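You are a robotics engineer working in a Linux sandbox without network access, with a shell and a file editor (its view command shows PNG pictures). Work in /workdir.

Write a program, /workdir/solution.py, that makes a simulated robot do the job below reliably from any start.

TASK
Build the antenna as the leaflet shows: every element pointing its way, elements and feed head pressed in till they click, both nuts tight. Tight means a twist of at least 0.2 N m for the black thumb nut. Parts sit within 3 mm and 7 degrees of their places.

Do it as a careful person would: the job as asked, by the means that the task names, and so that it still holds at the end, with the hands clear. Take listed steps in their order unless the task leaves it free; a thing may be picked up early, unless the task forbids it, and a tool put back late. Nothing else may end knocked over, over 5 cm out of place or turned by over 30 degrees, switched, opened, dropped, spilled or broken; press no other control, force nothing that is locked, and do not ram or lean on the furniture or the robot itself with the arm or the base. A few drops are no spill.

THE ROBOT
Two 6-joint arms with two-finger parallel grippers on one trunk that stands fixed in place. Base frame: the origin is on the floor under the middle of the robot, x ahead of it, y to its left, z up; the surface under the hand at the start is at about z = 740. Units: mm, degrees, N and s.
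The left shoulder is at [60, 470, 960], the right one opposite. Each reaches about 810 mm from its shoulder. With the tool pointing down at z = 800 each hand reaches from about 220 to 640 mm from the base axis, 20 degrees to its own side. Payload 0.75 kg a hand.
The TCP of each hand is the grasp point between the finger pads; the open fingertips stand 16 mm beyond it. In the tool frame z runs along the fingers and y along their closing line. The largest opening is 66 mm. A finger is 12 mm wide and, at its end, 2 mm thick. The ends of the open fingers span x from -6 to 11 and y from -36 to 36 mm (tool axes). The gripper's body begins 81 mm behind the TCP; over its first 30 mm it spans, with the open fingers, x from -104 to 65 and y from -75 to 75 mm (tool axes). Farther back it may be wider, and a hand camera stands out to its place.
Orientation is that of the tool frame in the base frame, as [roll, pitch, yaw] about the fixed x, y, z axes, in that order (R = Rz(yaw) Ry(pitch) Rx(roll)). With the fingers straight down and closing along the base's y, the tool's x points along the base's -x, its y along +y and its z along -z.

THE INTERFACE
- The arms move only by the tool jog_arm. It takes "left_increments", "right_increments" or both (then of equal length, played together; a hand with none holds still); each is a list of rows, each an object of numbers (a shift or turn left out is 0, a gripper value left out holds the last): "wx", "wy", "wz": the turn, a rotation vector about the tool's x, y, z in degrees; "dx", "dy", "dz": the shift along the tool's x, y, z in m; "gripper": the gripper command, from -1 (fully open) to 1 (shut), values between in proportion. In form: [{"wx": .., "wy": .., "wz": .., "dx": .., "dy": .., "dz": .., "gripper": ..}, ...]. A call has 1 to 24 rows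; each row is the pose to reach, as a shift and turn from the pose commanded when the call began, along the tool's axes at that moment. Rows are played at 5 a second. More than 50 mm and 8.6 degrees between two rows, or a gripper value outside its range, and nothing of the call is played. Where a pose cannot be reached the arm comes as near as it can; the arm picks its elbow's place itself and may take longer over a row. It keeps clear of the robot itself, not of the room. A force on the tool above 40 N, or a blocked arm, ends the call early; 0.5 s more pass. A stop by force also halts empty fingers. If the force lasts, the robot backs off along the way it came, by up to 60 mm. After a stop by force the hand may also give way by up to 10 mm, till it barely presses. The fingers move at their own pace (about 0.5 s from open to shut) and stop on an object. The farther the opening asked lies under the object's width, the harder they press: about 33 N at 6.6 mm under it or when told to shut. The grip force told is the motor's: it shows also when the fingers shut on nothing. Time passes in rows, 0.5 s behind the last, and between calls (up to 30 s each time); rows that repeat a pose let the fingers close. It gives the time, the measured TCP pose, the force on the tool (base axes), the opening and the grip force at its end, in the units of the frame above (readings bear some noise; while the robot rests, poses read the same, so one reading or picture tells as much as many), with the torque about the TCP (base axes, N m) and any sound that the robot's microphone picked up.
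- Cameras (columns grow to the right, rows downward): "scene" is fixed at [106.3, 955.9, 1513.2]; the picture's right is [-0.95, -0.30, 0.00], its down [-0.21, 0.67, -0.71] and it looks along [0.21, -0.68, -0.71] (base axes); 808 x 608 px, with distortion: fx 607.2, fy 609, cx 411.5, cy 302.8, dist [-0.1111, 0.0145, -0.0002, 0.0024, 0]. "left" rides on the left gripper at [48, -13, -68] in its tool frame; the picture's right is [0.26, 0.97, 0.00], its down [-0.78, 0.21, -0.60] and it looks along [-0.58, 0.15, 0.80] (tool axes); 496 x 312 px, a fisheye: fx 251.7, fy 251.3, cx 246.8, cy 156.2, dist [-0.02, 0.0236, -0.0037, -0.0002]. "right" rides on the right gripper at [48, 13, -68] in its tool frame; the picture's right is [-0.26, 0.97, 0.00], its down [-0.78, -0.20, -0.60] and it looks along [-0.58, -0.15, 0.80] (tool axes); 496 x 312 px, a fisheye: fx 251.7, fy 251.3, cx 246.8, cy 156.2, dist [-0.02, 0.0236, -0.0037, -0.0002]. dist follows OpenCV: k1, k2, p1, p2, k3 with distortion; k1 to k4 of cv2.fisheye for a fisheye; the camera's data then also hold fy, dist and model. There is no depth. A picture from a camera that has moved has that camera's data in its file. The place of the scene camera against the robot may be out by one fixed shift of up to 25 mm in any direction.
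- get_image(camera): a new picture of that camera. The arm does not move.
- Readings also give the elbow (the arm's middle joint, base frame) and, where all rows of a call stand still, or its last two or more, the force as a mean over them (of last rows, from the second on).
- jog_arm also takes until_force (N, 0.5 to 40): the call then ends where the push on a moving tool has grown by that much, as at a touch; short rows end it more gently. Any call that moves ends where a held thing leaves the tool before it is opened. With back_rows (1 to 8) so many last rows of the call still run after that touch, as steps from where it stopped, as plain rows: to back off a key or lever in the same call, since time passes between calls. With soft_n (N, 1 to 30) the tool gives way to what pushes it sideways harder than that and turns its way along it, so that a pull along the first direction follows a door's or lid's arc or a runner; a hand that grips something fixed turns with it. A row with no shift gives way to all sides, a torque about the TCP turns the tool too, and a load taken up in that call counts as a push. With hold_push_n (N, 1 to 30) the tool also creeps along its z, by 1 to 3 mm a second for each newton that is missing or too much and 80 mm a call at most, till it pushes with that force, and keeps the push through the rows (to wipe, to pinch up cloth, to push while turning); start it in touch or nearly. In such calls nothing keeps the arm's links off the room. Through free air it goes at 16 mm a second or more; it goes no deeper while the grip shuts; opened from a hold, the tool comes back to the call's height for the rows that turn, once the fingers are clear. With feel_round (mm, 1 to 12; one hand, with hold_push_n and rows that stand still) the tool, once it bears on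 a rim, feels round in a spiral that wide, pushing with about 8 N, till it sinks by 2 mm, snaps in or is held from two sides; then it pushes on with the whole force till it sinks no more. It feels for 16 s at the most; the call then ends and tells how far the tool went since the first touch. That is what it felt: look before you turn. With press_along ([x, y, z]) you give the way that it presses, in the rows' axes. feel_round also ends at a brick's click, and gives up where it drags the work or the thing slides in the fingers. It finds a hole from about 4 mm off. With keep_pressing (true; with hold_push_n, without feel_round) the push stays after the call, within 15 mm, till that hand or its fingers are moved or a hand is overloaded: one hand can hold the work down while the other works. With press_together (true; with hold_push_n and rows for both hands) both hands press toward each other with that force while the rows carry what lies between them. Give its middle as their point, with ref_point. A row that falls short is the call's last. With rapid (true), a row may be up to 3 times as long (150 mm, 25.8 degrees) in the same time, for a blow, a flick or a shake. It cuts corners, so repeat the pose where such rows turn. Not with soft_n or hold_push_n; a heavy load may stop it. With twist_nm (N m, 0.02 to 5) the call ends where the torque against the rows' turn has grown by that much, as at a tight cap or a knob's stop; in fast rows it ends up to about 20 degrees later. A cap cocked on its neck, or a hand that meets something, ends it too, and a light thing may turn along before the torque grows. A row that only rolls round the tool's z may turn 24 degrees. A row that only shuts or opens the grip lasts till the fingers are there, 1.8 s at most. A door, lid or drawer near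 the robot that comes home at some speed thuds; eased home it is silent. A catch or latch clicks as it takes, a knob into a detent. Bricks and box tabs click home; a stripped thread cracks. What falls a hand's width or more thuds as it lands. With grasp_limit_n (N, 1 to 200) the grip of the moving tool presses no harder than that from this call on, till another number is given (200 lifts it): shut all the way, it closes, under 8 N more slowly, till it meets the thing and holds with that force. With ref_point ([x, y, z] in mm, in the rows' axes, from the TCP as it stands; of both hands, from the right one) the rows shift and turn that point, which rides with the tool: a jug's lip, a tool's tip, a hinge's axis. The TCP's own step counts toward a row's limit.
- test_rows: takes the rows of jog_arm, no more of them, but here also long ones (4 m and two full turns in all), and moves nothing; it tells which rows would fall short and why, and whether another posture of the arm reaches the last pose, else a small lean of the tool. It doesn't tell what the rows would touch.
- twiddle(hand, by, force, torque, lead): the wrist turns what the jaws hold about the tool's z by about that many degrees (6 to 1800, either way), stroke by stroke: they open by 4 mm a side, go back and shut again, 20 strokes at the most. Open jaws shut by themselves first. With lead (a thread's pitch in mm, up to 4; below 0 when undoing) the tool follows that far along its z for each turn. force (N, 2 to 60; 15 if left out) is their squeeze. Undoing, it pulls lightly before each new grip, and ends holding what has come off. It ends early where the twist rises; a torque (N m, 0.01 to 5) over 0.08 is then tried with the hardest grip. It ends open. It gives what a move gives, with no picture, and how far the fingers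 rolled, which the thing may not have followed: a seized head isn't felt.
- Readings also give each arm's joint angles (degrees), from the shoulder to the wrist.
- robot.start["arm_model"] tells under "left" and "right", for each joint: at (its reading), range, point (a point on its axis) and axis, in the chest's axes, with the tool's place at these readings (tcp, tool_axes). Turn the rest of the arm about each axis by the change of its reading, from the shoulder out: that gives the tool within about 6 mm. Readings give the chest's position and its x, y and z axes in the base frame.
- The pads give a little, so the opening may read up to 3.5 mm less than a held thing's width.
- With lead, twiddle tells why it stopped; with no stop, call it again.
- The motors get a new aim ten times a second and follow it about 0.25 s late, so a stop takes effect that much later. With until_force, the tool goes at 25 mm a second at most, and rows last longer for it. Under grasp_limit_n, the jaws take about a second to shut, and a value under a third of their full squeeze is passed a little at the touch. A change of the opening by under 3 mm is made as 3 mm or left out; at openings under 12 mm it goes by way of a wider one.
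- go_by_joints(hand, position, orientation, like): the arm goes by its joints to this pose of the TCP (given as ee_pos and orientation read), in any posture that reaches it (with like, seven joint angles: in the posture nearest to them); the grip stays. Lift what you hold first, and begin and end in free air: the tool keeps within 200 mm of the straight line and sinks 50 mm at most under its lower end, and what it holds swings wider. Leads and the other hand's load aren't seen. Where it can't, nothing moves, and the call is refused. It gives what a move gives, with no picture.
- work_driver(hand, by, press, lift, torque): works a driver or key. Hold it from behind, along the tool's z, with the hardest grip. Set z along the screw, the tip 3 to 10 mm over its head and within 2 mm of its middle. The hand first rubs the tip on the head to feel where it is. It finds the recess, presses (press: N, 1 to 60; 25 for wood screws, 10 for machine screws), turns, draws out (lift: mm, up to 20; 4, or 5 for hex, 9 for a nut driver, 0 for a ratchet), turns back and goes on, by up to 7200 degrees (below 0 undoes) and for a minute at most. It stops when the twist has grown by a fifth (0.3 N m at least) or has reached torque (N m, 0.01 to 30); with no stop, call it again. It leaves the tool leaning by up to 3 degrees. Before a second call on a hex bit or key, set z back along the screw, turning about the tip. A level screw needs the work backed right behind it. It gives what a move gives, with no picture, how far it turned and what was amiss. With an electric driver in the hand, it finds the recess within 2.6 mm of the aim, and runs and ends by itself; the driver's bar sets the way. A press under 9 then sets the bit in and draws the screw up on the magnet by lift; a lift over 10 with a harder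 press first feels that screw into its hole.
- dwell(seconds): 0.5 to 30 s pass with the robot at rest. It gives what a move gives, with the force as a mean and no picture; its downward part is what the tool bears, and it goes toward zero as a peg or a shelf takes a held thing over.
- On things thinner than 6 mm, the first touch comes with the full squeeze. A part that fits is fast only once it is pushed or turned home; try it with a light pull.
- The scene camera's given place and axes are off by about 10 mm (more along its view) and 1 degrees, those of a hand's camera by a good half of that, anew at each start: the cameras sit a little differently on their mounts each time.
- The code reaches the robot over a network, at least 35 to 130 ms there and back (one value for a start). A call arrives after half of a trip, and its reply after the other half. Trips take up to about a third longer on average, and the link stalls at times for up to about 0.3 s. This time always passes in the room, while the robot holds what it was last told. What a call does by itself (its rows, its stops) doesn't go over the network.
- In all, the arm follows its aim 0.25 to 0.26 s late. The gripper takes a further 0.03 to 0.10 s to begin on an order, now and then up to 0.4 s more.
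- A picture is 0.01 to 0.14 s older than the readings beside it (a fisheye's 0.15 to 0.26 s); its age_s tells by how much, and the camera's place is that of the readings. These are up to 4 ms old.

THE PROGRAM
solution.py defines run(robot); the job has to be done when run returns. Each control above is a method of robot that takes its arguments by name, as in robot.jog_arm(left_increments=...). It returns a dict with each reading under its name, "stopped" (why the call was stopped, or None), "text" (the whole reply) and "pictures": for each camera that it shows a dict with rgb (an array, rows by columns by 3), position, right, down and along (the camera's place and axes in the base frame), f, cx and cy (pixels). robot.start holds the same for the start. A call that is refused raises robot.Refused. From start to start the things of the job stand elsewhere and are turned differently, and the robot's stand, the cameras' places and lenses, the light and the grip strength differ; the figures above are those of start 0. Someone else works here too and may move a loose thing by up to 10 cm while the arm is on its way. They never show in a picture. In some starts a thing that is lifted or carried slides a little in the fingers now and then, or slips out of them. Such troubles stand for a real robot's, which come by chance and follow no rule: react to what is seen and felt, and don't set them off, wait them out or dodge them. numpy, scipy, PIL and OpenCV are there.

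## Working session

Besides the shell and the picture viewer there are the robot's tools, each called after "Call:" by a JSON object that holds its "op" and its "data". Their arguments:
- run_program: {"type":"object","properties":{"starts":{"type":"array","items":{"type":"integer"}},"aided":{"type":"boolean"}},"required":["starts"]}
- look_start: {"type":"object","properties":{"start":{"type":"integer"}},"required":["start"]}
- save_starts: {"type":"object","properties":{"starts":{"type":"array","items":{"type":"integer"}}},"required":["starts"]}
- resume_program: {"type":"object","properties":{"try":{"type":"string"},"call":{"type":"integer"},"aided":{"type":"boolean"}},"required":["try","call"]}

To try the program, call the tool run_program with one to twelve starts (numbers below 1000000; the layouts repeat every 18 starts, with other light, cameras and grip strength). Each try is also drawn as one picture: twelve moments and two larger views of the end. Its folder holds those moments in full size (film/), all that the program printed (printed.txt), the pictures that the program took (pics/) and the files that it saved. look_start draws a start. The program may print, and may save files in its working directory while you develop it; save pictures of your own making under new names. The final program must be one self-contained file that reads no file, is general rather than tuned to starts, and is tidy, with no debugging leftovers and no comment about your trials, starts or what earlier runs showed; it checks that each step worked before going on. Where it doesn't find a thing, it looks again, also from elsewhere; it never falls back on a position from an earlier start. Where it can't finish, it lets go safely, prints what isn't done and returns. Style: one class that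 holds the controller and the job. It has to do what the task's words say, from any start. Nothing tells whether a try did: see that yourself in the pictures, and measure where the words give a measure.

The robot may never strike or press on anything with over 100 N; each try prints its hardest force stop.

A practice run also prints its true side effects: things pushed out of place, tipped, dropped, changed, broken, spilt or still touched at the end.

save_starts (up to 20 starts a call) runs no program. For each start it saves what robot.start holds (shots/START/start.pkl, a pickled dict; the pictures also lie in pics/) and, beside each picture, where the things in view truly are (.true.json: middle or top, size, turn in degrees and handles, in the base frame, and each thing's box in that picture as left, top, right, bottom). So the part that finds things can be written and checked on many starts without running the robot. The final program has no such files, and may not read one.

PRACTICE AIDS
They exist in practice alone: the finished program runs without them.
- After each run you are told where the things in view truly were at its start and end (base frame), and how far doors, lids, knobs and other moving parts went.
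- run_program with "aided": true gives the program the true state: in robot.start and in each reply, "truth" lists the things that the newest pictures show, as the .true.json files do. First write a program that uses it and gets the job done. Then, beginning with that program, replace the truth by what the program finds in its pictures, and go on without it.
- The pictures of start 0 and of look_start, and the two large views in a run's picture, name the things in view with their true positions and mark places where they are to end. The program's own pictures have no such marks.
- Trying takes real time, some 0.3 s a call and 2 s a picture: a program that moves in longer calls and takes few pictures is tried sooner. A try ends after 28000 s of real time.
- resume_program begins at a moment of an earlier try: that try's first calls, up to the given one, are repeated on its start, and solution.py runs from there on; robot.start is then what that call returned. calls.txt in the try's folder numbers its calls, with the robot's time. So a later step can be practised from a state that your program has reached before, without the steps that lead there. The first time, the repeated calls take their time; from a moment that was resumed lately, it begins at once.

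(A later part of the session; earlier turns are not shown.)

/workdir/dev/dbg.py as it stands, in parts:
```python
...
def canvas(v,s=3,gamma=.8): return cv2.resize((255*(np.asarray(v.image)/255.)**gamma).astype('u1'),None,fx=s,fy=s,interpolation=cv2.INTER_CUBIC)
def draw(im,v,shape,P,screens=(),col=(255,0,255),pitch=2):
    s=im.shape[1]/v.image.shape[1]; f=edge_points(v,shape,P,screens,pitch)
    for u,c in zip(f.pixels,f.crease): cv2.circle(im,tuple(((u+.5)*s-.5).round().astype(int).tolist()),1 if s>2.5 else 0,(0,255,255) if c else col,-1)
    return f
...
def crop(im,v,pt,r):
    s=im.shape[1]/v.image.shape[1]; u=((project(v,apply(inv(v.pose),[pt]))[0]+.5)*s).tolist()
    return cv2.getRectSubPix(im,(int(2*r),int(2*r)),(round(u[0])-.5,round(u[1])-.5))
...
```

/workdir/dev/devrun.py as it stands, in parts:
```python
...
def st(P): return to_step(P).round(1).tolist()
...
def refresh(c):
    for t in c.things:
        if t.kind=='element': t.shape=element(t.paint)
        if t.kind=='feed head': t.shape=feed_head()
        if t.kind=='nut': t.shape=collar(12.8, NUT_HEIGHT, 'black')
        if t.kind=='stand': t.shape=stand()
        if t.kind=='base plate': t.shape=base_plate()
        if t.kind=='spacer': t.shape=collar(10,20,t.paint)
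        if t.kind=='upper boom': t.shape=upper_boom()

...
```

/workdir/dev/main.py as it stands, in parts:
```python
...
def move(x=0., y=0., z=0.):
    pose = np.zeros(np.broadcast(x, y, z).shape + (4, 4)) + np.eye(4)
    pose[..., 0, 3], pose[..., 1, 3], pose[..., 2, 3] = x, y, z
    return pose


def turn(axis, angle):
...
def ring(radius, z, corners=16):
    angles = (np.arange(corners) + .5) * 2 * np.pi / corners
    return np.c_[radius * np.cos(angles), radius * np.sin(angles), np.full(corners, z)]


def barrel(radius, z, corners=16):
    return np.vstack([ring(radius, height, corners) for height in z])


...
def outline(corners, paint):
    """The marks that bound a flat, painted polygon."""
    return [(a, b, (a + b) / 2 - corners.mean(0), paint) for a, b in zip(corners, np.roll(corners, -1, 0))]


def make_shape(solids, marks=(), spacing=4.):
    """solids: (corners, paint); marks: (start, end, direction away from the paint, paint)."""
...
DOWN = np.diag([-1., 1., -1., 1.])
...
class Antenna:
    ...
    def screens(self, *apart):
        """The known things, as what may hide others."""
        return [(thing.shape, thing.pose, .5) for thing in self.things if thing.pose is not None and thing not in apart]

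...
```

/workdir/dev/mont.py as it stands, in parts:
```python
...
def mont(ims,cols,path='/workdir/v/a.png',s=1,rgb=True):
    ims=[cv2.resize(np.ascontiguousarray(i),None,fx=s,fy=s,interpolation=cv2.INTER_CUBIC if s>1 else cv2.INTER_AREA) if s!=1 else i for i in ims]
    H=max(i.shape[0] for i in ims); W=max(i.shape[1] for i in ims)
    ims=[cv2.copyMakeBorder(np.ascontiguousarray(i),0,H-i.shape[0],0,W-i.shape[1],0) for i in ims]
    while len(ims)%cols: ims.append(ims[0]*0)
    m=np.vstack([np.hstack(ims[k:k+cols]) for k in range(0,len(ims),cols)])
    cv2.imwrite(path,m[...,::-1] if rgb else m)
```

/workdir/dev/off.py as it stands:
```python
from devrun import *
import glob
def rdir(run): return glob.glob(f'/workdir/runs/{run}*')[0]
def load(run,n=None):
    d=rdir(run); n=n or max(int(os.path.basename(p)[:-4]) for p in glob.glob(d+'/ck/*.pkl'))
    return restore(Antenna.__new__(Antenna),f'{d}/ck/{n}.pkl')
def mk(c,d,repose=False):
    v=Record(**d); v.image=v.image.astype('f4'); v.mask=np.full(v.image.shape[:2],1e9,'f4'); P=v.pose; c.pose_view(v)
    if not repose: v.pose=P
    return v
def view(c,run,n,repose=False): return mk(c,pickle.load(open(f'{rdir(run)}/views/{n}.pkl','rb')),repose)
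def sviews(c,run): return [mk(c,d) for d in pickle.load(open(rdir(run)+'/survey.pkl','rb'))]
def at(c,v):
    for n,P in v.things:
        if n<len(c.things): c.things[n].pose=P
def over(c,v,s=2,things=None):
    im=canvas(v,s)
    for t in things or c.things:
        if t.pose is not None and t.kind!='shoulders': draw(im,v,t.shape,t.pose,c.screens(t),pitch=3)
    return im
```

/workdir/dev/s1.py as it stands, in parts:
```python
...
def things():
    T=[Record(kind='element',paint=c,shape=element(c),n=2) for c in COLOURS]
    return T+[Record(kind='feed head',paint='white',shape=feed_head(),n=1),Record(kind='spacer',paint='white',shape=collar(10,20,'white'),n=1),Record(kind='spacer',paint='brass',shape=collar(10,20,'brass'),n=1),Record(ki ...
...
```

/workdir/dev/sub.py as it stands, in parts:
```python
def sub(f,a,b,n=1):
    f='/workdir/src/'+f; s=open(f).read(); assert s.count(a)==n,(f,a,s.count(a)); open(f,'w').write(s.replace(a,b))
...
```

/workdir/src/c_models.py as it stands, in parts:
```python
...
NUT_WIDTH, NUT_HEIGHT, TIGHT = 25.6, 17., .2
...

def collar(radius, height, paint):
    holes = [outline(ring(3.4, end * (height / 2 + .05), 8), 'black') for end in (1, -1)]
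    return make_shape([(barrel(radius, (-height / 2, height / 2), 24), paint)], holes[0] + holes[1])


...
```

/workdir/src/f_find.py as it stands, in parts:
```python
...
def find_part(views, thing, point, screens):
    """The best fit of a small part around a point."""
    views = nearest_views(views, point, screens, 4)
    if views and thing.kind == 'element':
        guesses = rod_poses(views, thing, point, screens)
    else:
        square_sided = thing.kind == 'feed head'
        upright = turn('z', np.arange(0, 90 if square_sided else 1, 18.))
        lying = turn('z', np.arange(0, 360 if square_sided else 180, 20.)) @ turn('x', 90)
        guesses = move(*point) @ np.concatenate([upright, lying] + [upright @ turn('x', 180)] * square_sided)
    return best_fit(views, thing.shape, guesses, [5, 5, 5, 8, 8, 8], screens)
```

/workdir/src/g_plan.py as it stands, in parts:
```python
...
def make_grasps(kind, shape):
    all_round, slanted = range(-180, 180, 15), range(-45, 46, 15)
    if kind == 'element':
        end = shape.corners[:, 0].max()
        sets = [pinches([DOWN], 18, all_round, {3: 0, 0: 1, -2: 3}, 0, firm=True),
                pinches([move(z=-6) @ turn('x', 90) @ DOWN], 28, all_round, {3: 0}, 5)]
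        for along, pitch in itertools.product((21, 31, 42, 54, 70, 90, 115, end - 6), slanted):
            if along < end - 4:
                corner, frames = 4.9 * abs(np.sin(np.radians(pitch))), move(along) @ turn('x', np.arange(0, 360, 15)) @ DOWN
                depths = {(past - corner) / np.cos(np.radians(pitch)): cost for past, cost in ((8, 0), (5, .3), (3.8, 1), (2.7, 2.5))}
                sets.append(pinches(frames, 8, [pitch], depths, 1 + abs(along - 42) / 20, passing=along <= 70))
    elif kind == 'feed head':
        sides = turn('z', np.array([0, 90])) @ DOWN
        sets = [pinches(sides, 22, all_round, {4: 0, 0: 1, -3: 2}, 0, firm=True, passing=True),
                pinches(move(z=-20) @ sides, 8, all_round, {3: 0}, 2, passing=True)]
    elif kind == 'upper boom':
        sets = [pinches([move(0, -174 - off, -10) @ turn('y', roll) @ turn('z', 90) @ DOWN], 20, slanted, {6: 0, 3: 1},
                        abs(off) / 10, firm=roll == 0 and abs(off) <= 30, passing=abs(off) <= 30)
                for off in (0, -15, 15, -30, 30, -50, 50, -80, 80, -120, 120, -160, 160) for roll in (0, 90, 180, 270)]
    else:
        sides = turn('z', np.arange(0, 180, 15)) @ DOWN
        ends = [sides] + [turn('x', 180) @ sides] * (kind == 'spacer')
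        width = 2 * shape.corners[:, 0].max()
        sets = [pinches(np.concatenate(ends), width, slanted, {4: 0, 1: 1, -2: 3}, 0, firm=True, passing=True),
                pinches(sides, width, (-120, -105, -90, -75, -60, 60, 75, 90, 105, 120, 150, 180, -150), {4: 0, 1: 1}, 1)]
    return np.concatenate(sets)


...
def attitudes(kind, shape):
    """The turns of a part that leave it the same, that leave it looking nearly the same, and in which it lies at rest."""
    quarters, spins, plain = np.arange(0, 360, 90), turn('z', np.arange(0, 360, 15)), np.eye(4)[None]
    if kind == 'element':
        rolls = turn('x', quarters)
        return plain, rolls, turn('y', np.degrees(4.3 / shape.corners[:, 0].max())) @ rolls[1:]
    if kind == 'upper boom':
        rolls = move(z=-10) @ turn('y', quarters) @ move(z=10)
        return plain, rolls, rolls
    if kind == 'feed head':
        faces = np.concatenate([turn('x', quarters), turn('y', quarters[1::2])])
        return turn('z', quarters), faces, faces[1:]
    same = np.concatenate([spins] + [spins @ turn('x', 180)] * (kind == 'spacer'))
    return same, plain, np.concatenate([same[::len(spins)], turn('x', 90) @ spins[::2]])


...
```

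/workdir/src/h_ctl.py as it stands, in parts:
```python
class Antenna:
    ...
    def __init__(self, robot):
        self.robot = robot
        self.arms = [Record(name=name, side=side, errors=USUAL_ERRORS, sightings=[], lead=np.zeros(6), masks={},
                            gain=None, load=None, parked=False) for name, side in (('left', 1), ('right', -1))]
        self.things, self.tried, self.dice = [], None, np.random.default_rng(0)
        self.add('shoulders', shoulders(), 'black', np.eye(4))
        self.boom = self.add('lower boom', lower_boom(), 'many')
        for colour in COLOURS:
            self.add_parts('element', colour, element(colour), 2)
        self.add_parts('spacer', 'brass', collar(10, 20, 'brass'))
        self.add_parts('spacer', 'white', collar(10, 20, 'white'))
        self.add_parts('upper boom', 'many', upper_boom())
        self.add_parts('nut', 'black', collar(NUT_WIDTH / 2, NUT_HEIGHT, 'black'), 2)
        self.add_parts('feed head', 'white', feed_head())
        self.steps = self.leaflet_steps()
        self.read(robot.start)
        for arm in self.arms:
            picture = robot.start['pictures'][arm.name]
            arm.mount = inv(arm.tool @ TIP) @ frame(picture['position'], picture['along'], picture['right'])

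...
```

```bash
cd /workdir; awk '/== ck 257/,/== ck 400/' runs/030_start0/notes.txt | cut -c1-250 | grep -v "trace" | head -70; echo; awk '/== ck 580/,/== ck 697/' runs/030_start3/notes.txt | cut -c1-250 | grep -v "trace" | head -70
```

```text
== ck 257 step 1 orange element t=540 real=637 cpu=83 view=48
 #257 route yellow element6 28.5 l w8 p[30.3, 2.4, 0.7] z[-0.26, 0.93, 0.25] y[0.0, -0.3, 1.0] r w8 p[70.0, -7.7, 2.1] z[0.0, -0.97, 0.26] y[0.0, 0.3, 1.0] l w18 p[0.0, 0.0, -3.0] z[0.0, 0.0, -1.0] y[0.0, -1.0, 0.0] 
  v49 confirm True [0.2, -0.2, 0.5, -0.0, 0.3, 0.1] head 0.6 flat 0.92/130 free 0.92 last 0.92/130
  v50 confirm True [-0.1, -0.6, -0.1, 0.0, -0.2, 0.1] head 1.2 flat 0.89/245 free 0.89 last 0.89/114
  #266 grip left 6.4 moved [2.8, -0.7, -0.0, 0.1, 0.8, -0.1]
 #267 route yellow element6 18.8 l w8 p[30.7, 3.1, 0.8] z[-0.25, 0.94, 0.25] y[0.0, -0.3, 1.0] r w8 p[70.0, -7.7, 2.1] z[0.0, -0.97, 0.26] y[0.0, 0.3, 1.0] l w18 p[0.0, 0.0, -3.0] z[0.0, 0.0, -1.0] y[0.0, -1.0, 0.0] 
  v51 load False [0.0, 2.1, -0.3, -86.7, 2.4, -0.3] sc 0.75/139 n4
 #273 route yellow element6 18.9 l w8 p[30.6, -1.8, 2.0] z[-0.28, -0.19, 0.94] y[-0.0, -1.0, -0.2] r w8 p[70.0, 7.7, -2.1] z[0.0, 0.97, -0.26] y[0.0, 0.3, 1.0] l w18 p[0.0, 0.0, -3.0] z[0.0, 0.0, -1.0] y[0.0, -1.0, 0.0] 
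  v52 load False [0.5, -0.6, -1.9, -93.6, 0.5, -1.5] sc 0.77/89 n4
 #281 route yellow element6 19.7 l w8 p[30.1, -3.5, -0.8] z[-0.27, -0.93, -0.25] y[0.0, 0.3, -1.0] r w8 p[70.0, 7.7, -2.1] z[0.0, 0.97, -0.26] y[0.0, -0.3, -1.0] l w18 p[0.0, 0.0, -3.0] z[0.0, 0.0, -1.0] y[0.0, -1.0, 0.0] 
  v53 load True [-0.9, -2.0, 0.1, 2.8, -1.2, 1.6] sc 0.68/154 n4
  #295 grip right 6.2 moved [0.7, 0.5, 0.2, -0.1, 0.1, 0.0]
 #299 route yellow element6 8.8 r w8 p[70.3, 7.5, -2.0] z[-0.0, 0.97, -0.26] y[0.0, -0.3, -1.0] l w18 p[0.0, 0.0, -3.0] z[0.0, 0.0, -1.0] y[0.0, -1.0, 0.0] 
  v54 load True [0.2, 0.6, 0.4, -4.1, -0.2, -0.6] sc 0.61/76 n4
  #309 grip left 17.1 moved [0.0, 1.2, 0.8, -0.3, 0.3, 0.2]
 #313 route yellow element6 0.4 l w18 p[-0.4, -0.0, -2.5] z[-0.0, -0.0, -1.0] y[0.0, -1.0, 0.0] 
  v55 load True [0.3, -0.2, 0.3, 0.0, 0.0, 0.0] sc 0.48/24 n7
   site [-0.1, -0.0, 0.1, 0.2, -0.2, 0.1] sc 0.84/445
  v56 load True [0.1, -0.0, 0.0, -0.0, -0.0, 0.0] sc 0.43/25 n7
   site [-0.1, 0.0, 0.1, 0.2, -0.1, 0.1] sc 0.85/423
   settle False 6 [1.  0.4 0.6] [-0.1, 0.1, 0.2]
   #333 jog_arm hold_p=28 feel_r=3 the left went: [2.3, -1.5, -0.2]
   press [1.1, 0.5, 17.0, -0.1, 0.1, 0.2] -> [4.4, -1.9, 0.6, -0.4, -0.7, -0.4] False 16.8
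   #336 jog_arm hold_p=30 
   press [2.9, -1.6, 0.6, -0.3, -0.3, 0.2] -> [3.8, -1.6, -1.3, -0.5, -0.8, 0.5] False 16.9
   #339 jog_arm hold_p=30 
   press [3.6, -1.5, -1.9, -0.6, 2.0, 0.2] -> [3.7, -1.5, -2.4, -0.7, 2.1, 0.3] False 16.9
   #341 jog_arm stopped in row 2 (left hand): the force on the tool passed its limit at 41 N (the readings are from after the stop)
!! the left arm was stopped: stopped in row 2 (left hand): the force on the tool passed its limit at 41 N (the readings are from after the stop); the commanded pose is now the measured one
 #342 route yellow element6 0.6 l w18 p[-0.7, 0.2, -2.8] z[-0.0, -0.0, -1.0] y[-0.0, -1.0, 0.0] 
  v58 load False [-90.3, -163.1, 114.4, -1.2, -172.4, 47.3] sc 0.60/61 n35
!! the yellow element has shifted in the left hand
 #351 route yellow element6 17.6 l w18 p[1.6, -0.3, 7.6] z[-0.03, 0.01, 1.0] y[0.0, 1.0, -0.0] r w8 p[38.8, -5.6, 0.0] z[-0.5, -0.87, 0.0] y[0.0, 0.0, 1.0] l w18 p[0.0, 0.0, -3.0] z[0.0, 0.0, -1.0] y[0.0, 1.0, 0.0] 
  v59 load True [1.9, 0.1, -0.1, 0.4, -2.3, -0.0] sc 0.80/123 n4
  #364 grip right 6.6 moved [0.3, -0.1, -0.4, -0.0, 0.1, -0.1]
 #368 route yellow element6 8.0 r w8 p[39.8, -4.6, 0.0] z[-0.5, -0.87, 0.0] y[0.0, 0.0, 1.0] l w18 p[0.0, 0.0, -3.0] z[0.0, 0.0, -1.0] y[0.0, 1.0, 0.0] 
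  v60 load True [-0.7, -1.0, 0.4, -1.7, 0.9, -0.2] sc 0.80/127 n4
  #378 grip left 16.9 moved [0.4, 0.9, 0.1, -0.1, -0.1, 0.1]
 #381 route yellow element6 0.7 l w18 p[-0.5, 0.0, -2.9] z[-0.01, 0.0, -1.0] y[0.0, 1.0, 0.0] 
  v61 load True [0.2, 0.1, -0.1, -0.1, -0.0, 0.5] sc 0.74/35 n1
   site [-0.3, 0.2, 0.3, 0.2, -0.1, 0.1] sc 0.82/459
  v62 load True [-0.1, -0.0, 0.1, -0.0, 0.0, -0.0] sc 0.75/35 n1
   site [-0.2, 0.5, 0.1, 0.2, -0.1, 0.1] sc 0.81/456
   #395 jog_arm hold_p=28 feel_r=3 the left went: [0.1, 0.1, -13.9] | heard: snap | stopped in row 5 (left hand): sank
   press [-0.1, 0.5, 15.7, 0.1, 0.2, -0.0] -> [0.9, -0.2, -1.6, -0.7, -1.2, 0.1] True 16.8
  v63 inspect [-0.4, 0.3, 0.2, 0.1, -0.4, -0.1] sc 0.76/144
== ck 400 step 2 yellow element t=877 real=1014 cpu=98 view=63

== ck 580 step 4 blue element t=1257 real=1353 cpu=106 view=85
 #580 route purple element13 17.1 l w18 p[0.0, 0.0, 0.0] z[-0.5, 0.0, -0.87] y[0.0, 1.0, 0.0] ASKEW
  v86 confirm True [0.3, -0.0, 0.0, 0.1, 0.5, 0.5] head 0.2 flat 0.86/86 free 0.91 last 0.86/86
  v87 confirm True [-0.2, 0.0, 0.7, 0.0, 0.8, 0.1] head 0.8 flat 0.83/210 free 0.89 last 0.83/125
  #595 grip left 17.1 moved [-0.6, -0.3, -0.7, 0.1, -0.2, -0.0]
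 #596 route purple element13 2.0 l w18 p[-0.2, 0.0, 0.4] z[-0.5, 0.0, -0.86] y[0.0, 1.0, 0.0] 
  v88 load True [-5.4, 0.0, -0.6, -0.1, -10.1, 1.1] sc 0.56/67 n7
   site [0.3, -0.2, 0.1, 0.2, 0.1, -0.1] sc 0.79/89
  v89 load True [-0.1, 0.0, 0.1, 0.0, 0.0, -0.0] sc 0.57/68 n1
   site [0.4, -0.1, 0.0, 0.1, 0.2, -0.0] sc 0.75/145
   #609 jog_arm hold_p=28 feel_r=3 the left went: [-6.0, -0.9, -19.2] | stopped in row 5 (left hand): sank
   press [0.2, 0.1, 17.1, 0.3, -0.2, -0.1] -> [4.1, 0.2, -6.5, 0.3, 4.1, 0.6] False 16.8
   #612 jog_arm hold_p=30 stopped in row 5 (left hand): the force on the tool passed its limit at 46 N (the readings are from after the stop)
   press [3.4, -0.4, -5.8, -0.2, -0.7, 0.1] -> [1.2, 3.5, -4.3, 1.3, 0.7, 1.2] False 16.8
   #615 jog_arm hold_p=30 
   press [0.5, -0.7, -3.3, -0.0, 2.7, 0.2] -> [1.9, 7.0, -5.0, 1.4, 4.5, -0.0] False 17.1
   #618 jog_arm hold_p=30 stopped in row 4 (left hand): the force on the tool passed its limit at 40 N (the readings are from after the stop)
   press [2.5, 7.5, -6.4, -0.1, -3.7, -1.8] -> [2.6, 7.6, -6.1, 0.4, -3.5, -0.9] False 16.8
   #621 jog_arm hold_p=30 
   press [0.4, -0.4, -1.8, 1.6, 5.7, 0.0] -> [-4.9, 4.2, -1.6, 2.7, 8.1, -0.6] False 16.8
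   #624 jog_arm hold_p=30 
   press [-5.3, 4.6, -4.5, -0.3, -5.6, -0.7] -> [-5.9, 4.8, -4.5, -0.1, -5.2, -0.2] False 16.8
!! the left arm was stopped: it fell short
!! the left arm was stopped: it fell short
 #626 route purple element13 3.1 l w18 p[5.4, -0.2, -0.0] z[-0.65, 0.01, -0.76] y[0.0, 1.0, -0.0] 
  v90 load False [9.0, -0.3, 14.8, 1.4, 55.0, -0.6] sc 0.74/81 n7
!! the purple element has shifted in the left hand
 #629 route purple element13 21.4 l w18 p[10.1, -0.2, -11.5] z[0.25, -0.01, -0.97] y[0.0, 1.0, -0.0] r w8 p[54.0, -7.7, 2.1] z[0.0, -0.97, 0.26] y[0.0, -0.3, -1.0] l w18 p[0.0, 0.0, 0.0] z[-0.5, 0.0, -0.87] y[0.0, -1.0, -0.0] 
  v91 load False [0.5, -0.3, -0.6, -89.4, 1.3, 1.5] sc 0.81/76 n4
 #634 route purple element13 21.9 l w18 p[10.0, 10.6, 0.1] z[0.28, 0.96, -0.02] y[0.0, 0.0, 1.0] r w8 p[38.8, 0.0, 5.6] z[-0.5, 0.0, 0.87] y[0.0, -1.0, 0.0] l w18 p[0.0, 0.0, 0.0] z[-0.5, 0.0, -0.87] y[0.0, -1.0, -0.0] 
  v92 load False [1.0, 0.4, -0.1, 89.4, 0.0, -0.3] sc 0.83/93 n4
 #641 route purple element13 21.4 l w18 p[9.0, 0.3, -10.2] z[0.28, -0.01, -0.96] y[0.0, 1.0, -0.0] r w8 p[54.0, -7.7, 2.1] z[0.0, -0.97, 0.26] y[0.0, -0.3, -1.0] l w18 p[0.0, 0.0, 0.0] z[-0.5, 0.0, -0.87] y[0.0, -1.0, -0.0] 
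  v93 load False [-0.6, 0.4, 0.3, 89.2, -0.2, -0.2] sc 0.84/76 n4
 #648 route purple element13 22.2 l w18 p[9.6, -10.5, -0.1] z[0.28, -0.96, -0.0] y[0.0, 0.0, -1.0] r w8 p[42.0, 2.1, 7.7] z[0.0, 0.26, 0.97] y[0.0, -1.0, 0.3] l w18 p[0.0, 0.0, 0.0] z[-0.5, 0.0, -0.87] y[0.0, -1.0, -0.0] 
  v94 load False [-0.2, -0.3, -0.1, -89.7, 0.2, -0.0] sc 0.85/76 n4
 #655 route purple element13 21.4 l w18 p[9.8, -0.1, -10.2] z[0.28, -0.01, -0.96] y[0.0, 1.0, -0.0] r w8 p[54.0, -7.7, 2.1] z[0.0, -0.97, 0.26] y[0.0, -0.3, -1.0] l w18 p[0.0, 0.0, 0.0] z[-0.5, 0.0, -0.87] y[0.0, -1.0, -0.0] 
  v95 load True [-0.0, 0.0, -0.0, 0.1, -0.2, 0.0] sc 0.82/74 n4
  #666 grip right 7.8 moved [0.3, 0.1, 0.3, -0.1, 0.0, -0.1]
 #670 route purple element13 12.5 r w8 p[54.2, -7.7, 2.1] z[0.0, -0.97, 0.26] y[0.0, -0.3, -1.0] l w18 p[0.0, 0.0, 0.0] z[-0.5, 0.0, -0.87] y[0.0, -1.0, -0.0] 
  v96 load True [-0.3, 0.6, 0.3, -0.3, -0.1, -0.4] sc 0.90/92 n4
  #679 grip left 16.8 moved [-0.3, -0.7, -0.1, 0.2, -0.1, 0.3]
 #683 route purple element13 3.8 l w18 p[-0.9, -0.0, -0.2] z[-0.5, 0.0, -0.87] y[0.0, -1.0, -0.0] 
  v97 load True [0.1, -0.1, -0.4, -0.2, -0.1, 0.7] sc 0.73/45 n1
   site [-0.2, -0.1, 0.1, 0.0, 0.0, 0.0] sc 0.88/295
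  v98 load True [0.2, -0.0, 0.4, -0.0, 0.0, 0.2] sc 0.74/46 n1
   site [0.2, -0.3, 0.2, 0.0, 0.0, -0.0] sc 0.87/289
   #692 jog_arm hold_p=28 feel_r=3 the left went: [0.5, 0.6, -5.2] | heard: snap | stopped in row 5 (left hand): sank
   press [0.1, -0.1, 15.1, -0.3, -0.1, -0.3] -> [-1.8, 0.2, -3.3, 1.5, 2.3, -0.5] True 17.1
  v99 inspect [-0.2, -0.1, 0.5, 0.1, 0.3, -0.6] sc 0.78/110
== ck 697 step 5 purple element t=1508 real=1612 cpu=114 view=99
```

```bash
cd /workdir/dev; cat > ed.py <<'EOF'
from sub import *
sub('c_models.py','''def collar(radius, height, paint):
    holes = [outline(ring(3.4, end * (height / 2 + .05), 8), 'black') for end in (1, -1)]
    return make_shape([(barrel(radius, (-height / 2, height / 2), 24), paint)], holes[0] + holes[1])
''','''def spacer(paint):
    holes = [mark for end in (10.05, -10.05) for mark in outline(ring(3.4, end, 8), 'black')]
    return make_shape([(barrel(10, (-10, 10), 24), paint)], holes)


def thumb_nut():
    top = NUT_HEIGHT / 2
    return make_shape([(barrel(NUT_WIDTH / 2, (top - 11, top), 24), 'black'), (barrel(8, (-top, top - 11)), 'black')])
''')
sub('h_ctl.py',"collar(10, 20, 'brass')","spacer('brass')")
sub('h_ctl.py',"collar(10, 20, 'white')","spacer('white')")
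sub('h_ctl.py',"collar(NUT_WIDTH / 2, NUT_HEIGHT, 'black')","thumb_nut()")
sub('f_find.py','''        square_sided = thing.kind == 'feed head'
        upright = turn('z', np.arange(0, 90 if square_sided else 1, 18.))
        lying = turn('z', np.arange(0, 360 if square_sided else 180, 20.)) @ turn('x', 90)
        guesses = move(*point) @ np.concatenate([upright, lying] + [upright @ turn('x', 180)] * square_sided)
''','''        two_ways = thing.kind != 'spacer'
        upright = turn('z', np.arange(0, 90 if thing.kind == 'feed head' else 1, 18.))
        lying = turn('z', np.arange(0, 360 if two_ways else 180, 20.)) @ turn('x', 90)
        guesses = move(*point) @ np.concatenate([upright, lying] + [upright @ turn('x', 180)] * two_ways)
''')
sub('g_plan.py','''        sides = turn('z', np.arange(0, 180, 15)) @ DOWN
''','''        sides = move(z=1.5 * (kind == 'nut')) @ turn('z', np.arange(0, 180, 15)) @ DOWN
''')
sub('g_plan.py','''    same = np.concatenate([spins] + [spins @ turn('x', 180)] * (kind == 'spacer'))
    return same, plain, np.concatenate([same[::len(spins)], turn('x', 90) @ spins[::2]])
''','''    ends = turn('x', quarters[::2])
    if kind == 'nut':
        return spins, ends, ends
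    return np.concatenate([spins, spins @ ends[1]]), plain, np.concatenate([ends, turn('x', 90) @ spins[::2]])
''')
EOF
python3 ed.py; python3 build.py
sed -i "s/t.shape=collar(12.8, NUT_HEIGHT, 'black')/t.shape=thumb_nut()/; s/t.shape=collar(10,20,t.paint)/t.shape=spacer(t.paint)/" devrun.py
cat sv.py vv.py dry.py dbg.py | head -120
```

```text
from off import *
def shown(items,cols=3,s=1.2):
    ims=[]; C={}
    for run,n in items:
        c=C.setdefault(run,None) or load(run); C[run]=c
        v=view(c,run,n); at(c,v); im=over(c,v,s); cv2.putText(im,f'{run[-2:]}:{n}',(5,20),0,.7,(255,255,0),2); ims.append(im)
    mont(ims,min(cols,len(ims)) if len(ims)!=4 else 2)
if __name__=='__main__':
    items=[]
    for a in sys.argv[1:]:
        if a.isdigit(): items.append((run,int(a)))
        else: run=a
    shown(items)
from off import *
run=sys.argv[1]; p=np.array(eval(sys.argv[2])); c=load(run); V=[view(c,run,n,True) for n in range(1,len(glob.glob(rdir(run)+'/views/*'))+1)]
V=nearest_views(V,p,[],4); print([v.n for v in V]); ims=[]
for v in V:
    im=over(c,v,3); x,y=(project(v,apply(inv(v.pose),p))*3).astype(int); im=np.pad(im,((250,250),(250,250),(0,0))); ims.append(im[y:y+500,x:x+500])
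cv2.imwrite('/workdir/v/a.png',np.vstack([np.hstack(ims[:2]),np.hstack(ims[2:])])[...,::-1])
from off import *
def first_ck(run): return min(int(os.path.basename(p)[:-4]) for p in glob.glob(rdir(run)+'/ck/*.pkl'))
class Dry(Antenna):
    def pick(s,arm,t,g,stance):
        arm.load,arm.grasp=t,g; s.log.append(f'p{arm.name[0]}'+('*' if stance['width']>g['width'] else '')+'%.0f'%lean(t.pose@g['pose'])); t.pose=move(z=40)@t.pose
    def hand_over(s,giver,g):
        k=s.other(giver); k.load,k.grasp,giver.load=giver.load,g,None; s.log.append('h')
    def lay_down(s,arm,goal):
        arm.load.pose=s.bedded(arm.load,goal); arm.load=None; s.log.append('L%s'%goal[:2,3].round().astype(int).tolist())
    def search(s,t,v=()): raise RuntimeError('missing')
def dry(run,upto=None):
    c=restore(Dry.__new__(Dry),f'{rdir(run)}/ck/{first_ck(run)}.pkl'); c.steps=c.leaflet_steps(); out=[]; t0=time.time(); c.allot(); t1=time.time()
    for step in c.steps:
        c.log=[]; P=step.part.pose
        try: c.make_way(step)
        except RuntimeError as e: c.log.append('!!'+str(e))
        if not c.log and P is not None and c.foresee(step,False)>c.reach_cost(step.part)+2.5: c.log=['stay']
        if c.log: out.append('<%d %s %s %s>'%(step.number,nm(step.part),P if P is None else P[:3,3].round().astype(int).tolist(),' '.join(c.log)))
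    t2=time.time()
    for i,step in enumerate(c.steps):
        t=c.choose(step); G=step.base.pose@step.place; c.log=[]
        if i==upto: return c,step,t,G
        if t.pose is not None:
            r=c.route(t,G@t.same); P=t.pose
            if not r.holds:
                try: c.fetch(t,G@t.same)
                except RuntimeError as e: c.log.append('!!'+str(e))
                for a in c.arms: a.load=None
            out.append('%.0f/%d'%(r.cost,len(r.holds or []))+('*' if r.holds and r.stance['width']>r.holds[0][1]['width'] else '')+(' [%d %s %s %s]'%(i,nm(t),P[:3,3].round().astype(int).tolist(),' '.join(c.log)) if r.cost>45 else ''))
        t.pose=G; t.loose=False
    print(run,'%.0f+%.0f+%.0fs'%(t1-t0,t2-t1,time.time()-t2),' '.join(out),flush=True)
if __name__=='__main__':
    for r in sys.argv[1:]: dry(r)
import sys,pickle; sys.path.insert(0,'/workdir/dev')
from main import *
from mont import mont
np.set_printoptions(precision=2,suppress=True,linewidth=200)
def rpose(r,h):
    P=move(*r[h+'_ee_pos']); P[:3,:3]=Rotation.from_euler('xyz',r[h+'_orientation'],degrees=True).as_matrix(); return P
def cpose(p):
    U,_,V=np.linalg.svd(np.array([p['right'],p['down'],p['along']]).T); P=move(*p['position']); P[:3,:3]=U@V; return P
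def mkview(p,pose=None):
    im=p['rgb'].astype('f4'); g=1/np.median(im[:70].reshape(-1,3),0)
    return Record(image=im,gain=g,dist=np.array(p['dist']),focal=np.array([p['f'],p['fy']]),centre=np.array([p['cx'],p['cy']]),pose=cpose(p) if pose is None else pose,mask=np.full(im.shape[:2],1e9))
def canvas(v,s=3,gamma=.8): return cv2.resize((255*(np.asarray(v.image)/255.)**gamma).astype('u1'),None,fx=s,fy=s,interpolation=cv2.INTER_CUBIC)
def draw(im,v,shape,P,screens=(),col=(255,0,255),pitch=2):
    s=im.shape[1]/v.image.shape[1]; f=edge_points(v,shape,P,screens,pitch)
    for u,c in zip(f.pixels,f.crease): cv2.circle(im,tuple(((u+.5)*s-.5).round().astype(int).tolist()),1 if s>2.5 else 0,(0,255,255) if c else col,-1)
    return f
def wire(im,v,shape,P,col=(255,0,255)):
    s=im.shape[1]/v.image.shape[1]; L=inv(v.pose)@P
    for e in shape.edges:
        q=apply(L,np.linspace(e[:3],e[3:6],12)); q=q[q[:,2]>2]
        if len(q)>1: cv2.polylines(im,[((project(v,q)+.5)*s-.5).round().astype('i4')],False,col,1)
def crop(im,v,pt,r):
    s=im.shape[1]/v.image.shape[1]; u=((project(v,apply(inv(v.pose),[pt]))[0]+.5)*s).tolist()
    return cv2.getRectSubPix(im,(int(2*r),int(2*r)),(round(u[0])-.5,round(u[1])-.5))
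def shots(run,tag=None,cam=None):
    return [e for e in pickle.load(open(f'/workdir/runs/{run}/log.pkl','rb')) if e['kind']=='shot' and tag in(None,e['tag']) and cam in(None,e['cam'])]
def srun(k): return ('007' if k<9 else '008')+f'_start{k}'
def start(k): return pickle.load(open(f'/workdir/shots/{k}/start.pkl','rb'))
```

```bash
cd /workdir/dev; grep -n "thumb_nut\|def spacer" ../src/*.py | head; export OMP_NUM_THREADS=1 OPENBLAS_NUM_THREADS=1
cat > n1.py <<'EOF'
from off import *
run='030_start1'; c=load(run); ims=[]
for n,k in ((118,17),(119,17),(122,18),(123,18),(124,18),(125,18)):
    v=view(c,run,n); at(c,v); t=c.things[k]; P=t.pose
    arm=c.arms[v.side<0]; A=v.arms[v.side<0][0]
    for g in (P,P@turn('x',180)):
        r=fit([v],t.shape,g,[2,2,2,5,5,5],c.screens(t),(8,5,3,2,1.5)); print(n,'%.2f/%d'%(r.score,r.count),st(inv(g)@r.pose),end=' | ')
    print()
    im=canvas(v,4,.5); r=fit([v],t.shape,P,[2,2,2,5,5,5],c.screens(t),(8,5,3,2,1.5)); draw(im,v,t.shape,r.pose); ims.append(crop(im,v,P[:3,3],220))
mont(ims,3)
EOF
python3 n1.py
```

```text
../src/c_models.py:69:def spacer(paint):
../src/c_models.py:74:def thumb_nut():
../src/h_ctl.py:17:        self.add_parts('nut', 'black', thumb_nut(), 2)
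118 0.86/49 [0.2, -0.0, -0.9, 4.6, -4.0, 0.1] | 118 0.36/79 [-0.8, 1.1, -2.6, -1.5, -0.2, 0.3] | 
119 0.94/42 [-0.2, -0.1, -0.2, 0.8, 1.2, -0.2] | 119 0.12/79 [-0.3, -0.2, 0.1, -0.1, -1.5, -0.0] | 
122 0.85/41 [0.5, 0.8, 1.5, 0.3, 0.2, -0.3] | 122 0.22/46 [-0.1, 0.0, -0.1, 1.0, -0.2, 0.0] | 
123 0.75/41 [-0.2, -0.5, 0.3, 0.2, -0.0, -0.3] | 123 0.39/53 [0.1, -0.4, -1.8, -1.2, -0.6, 0.5] | 
124 0.75/43 [0.1, 0.2, 1.2, 0.2, 0.1, 0.0] | 124 0.19/50 [-0.4, 0.2, -1.2, 5.6, -0.1, 0.2] | 
125 0.34/42 [0.5, -0.3, -0.0, 0.4, -0.2, 0.1] | 125 0.39/53 [-0.4, -0.1, -0.6, 2.1, -1.5, -0.1] | 
```

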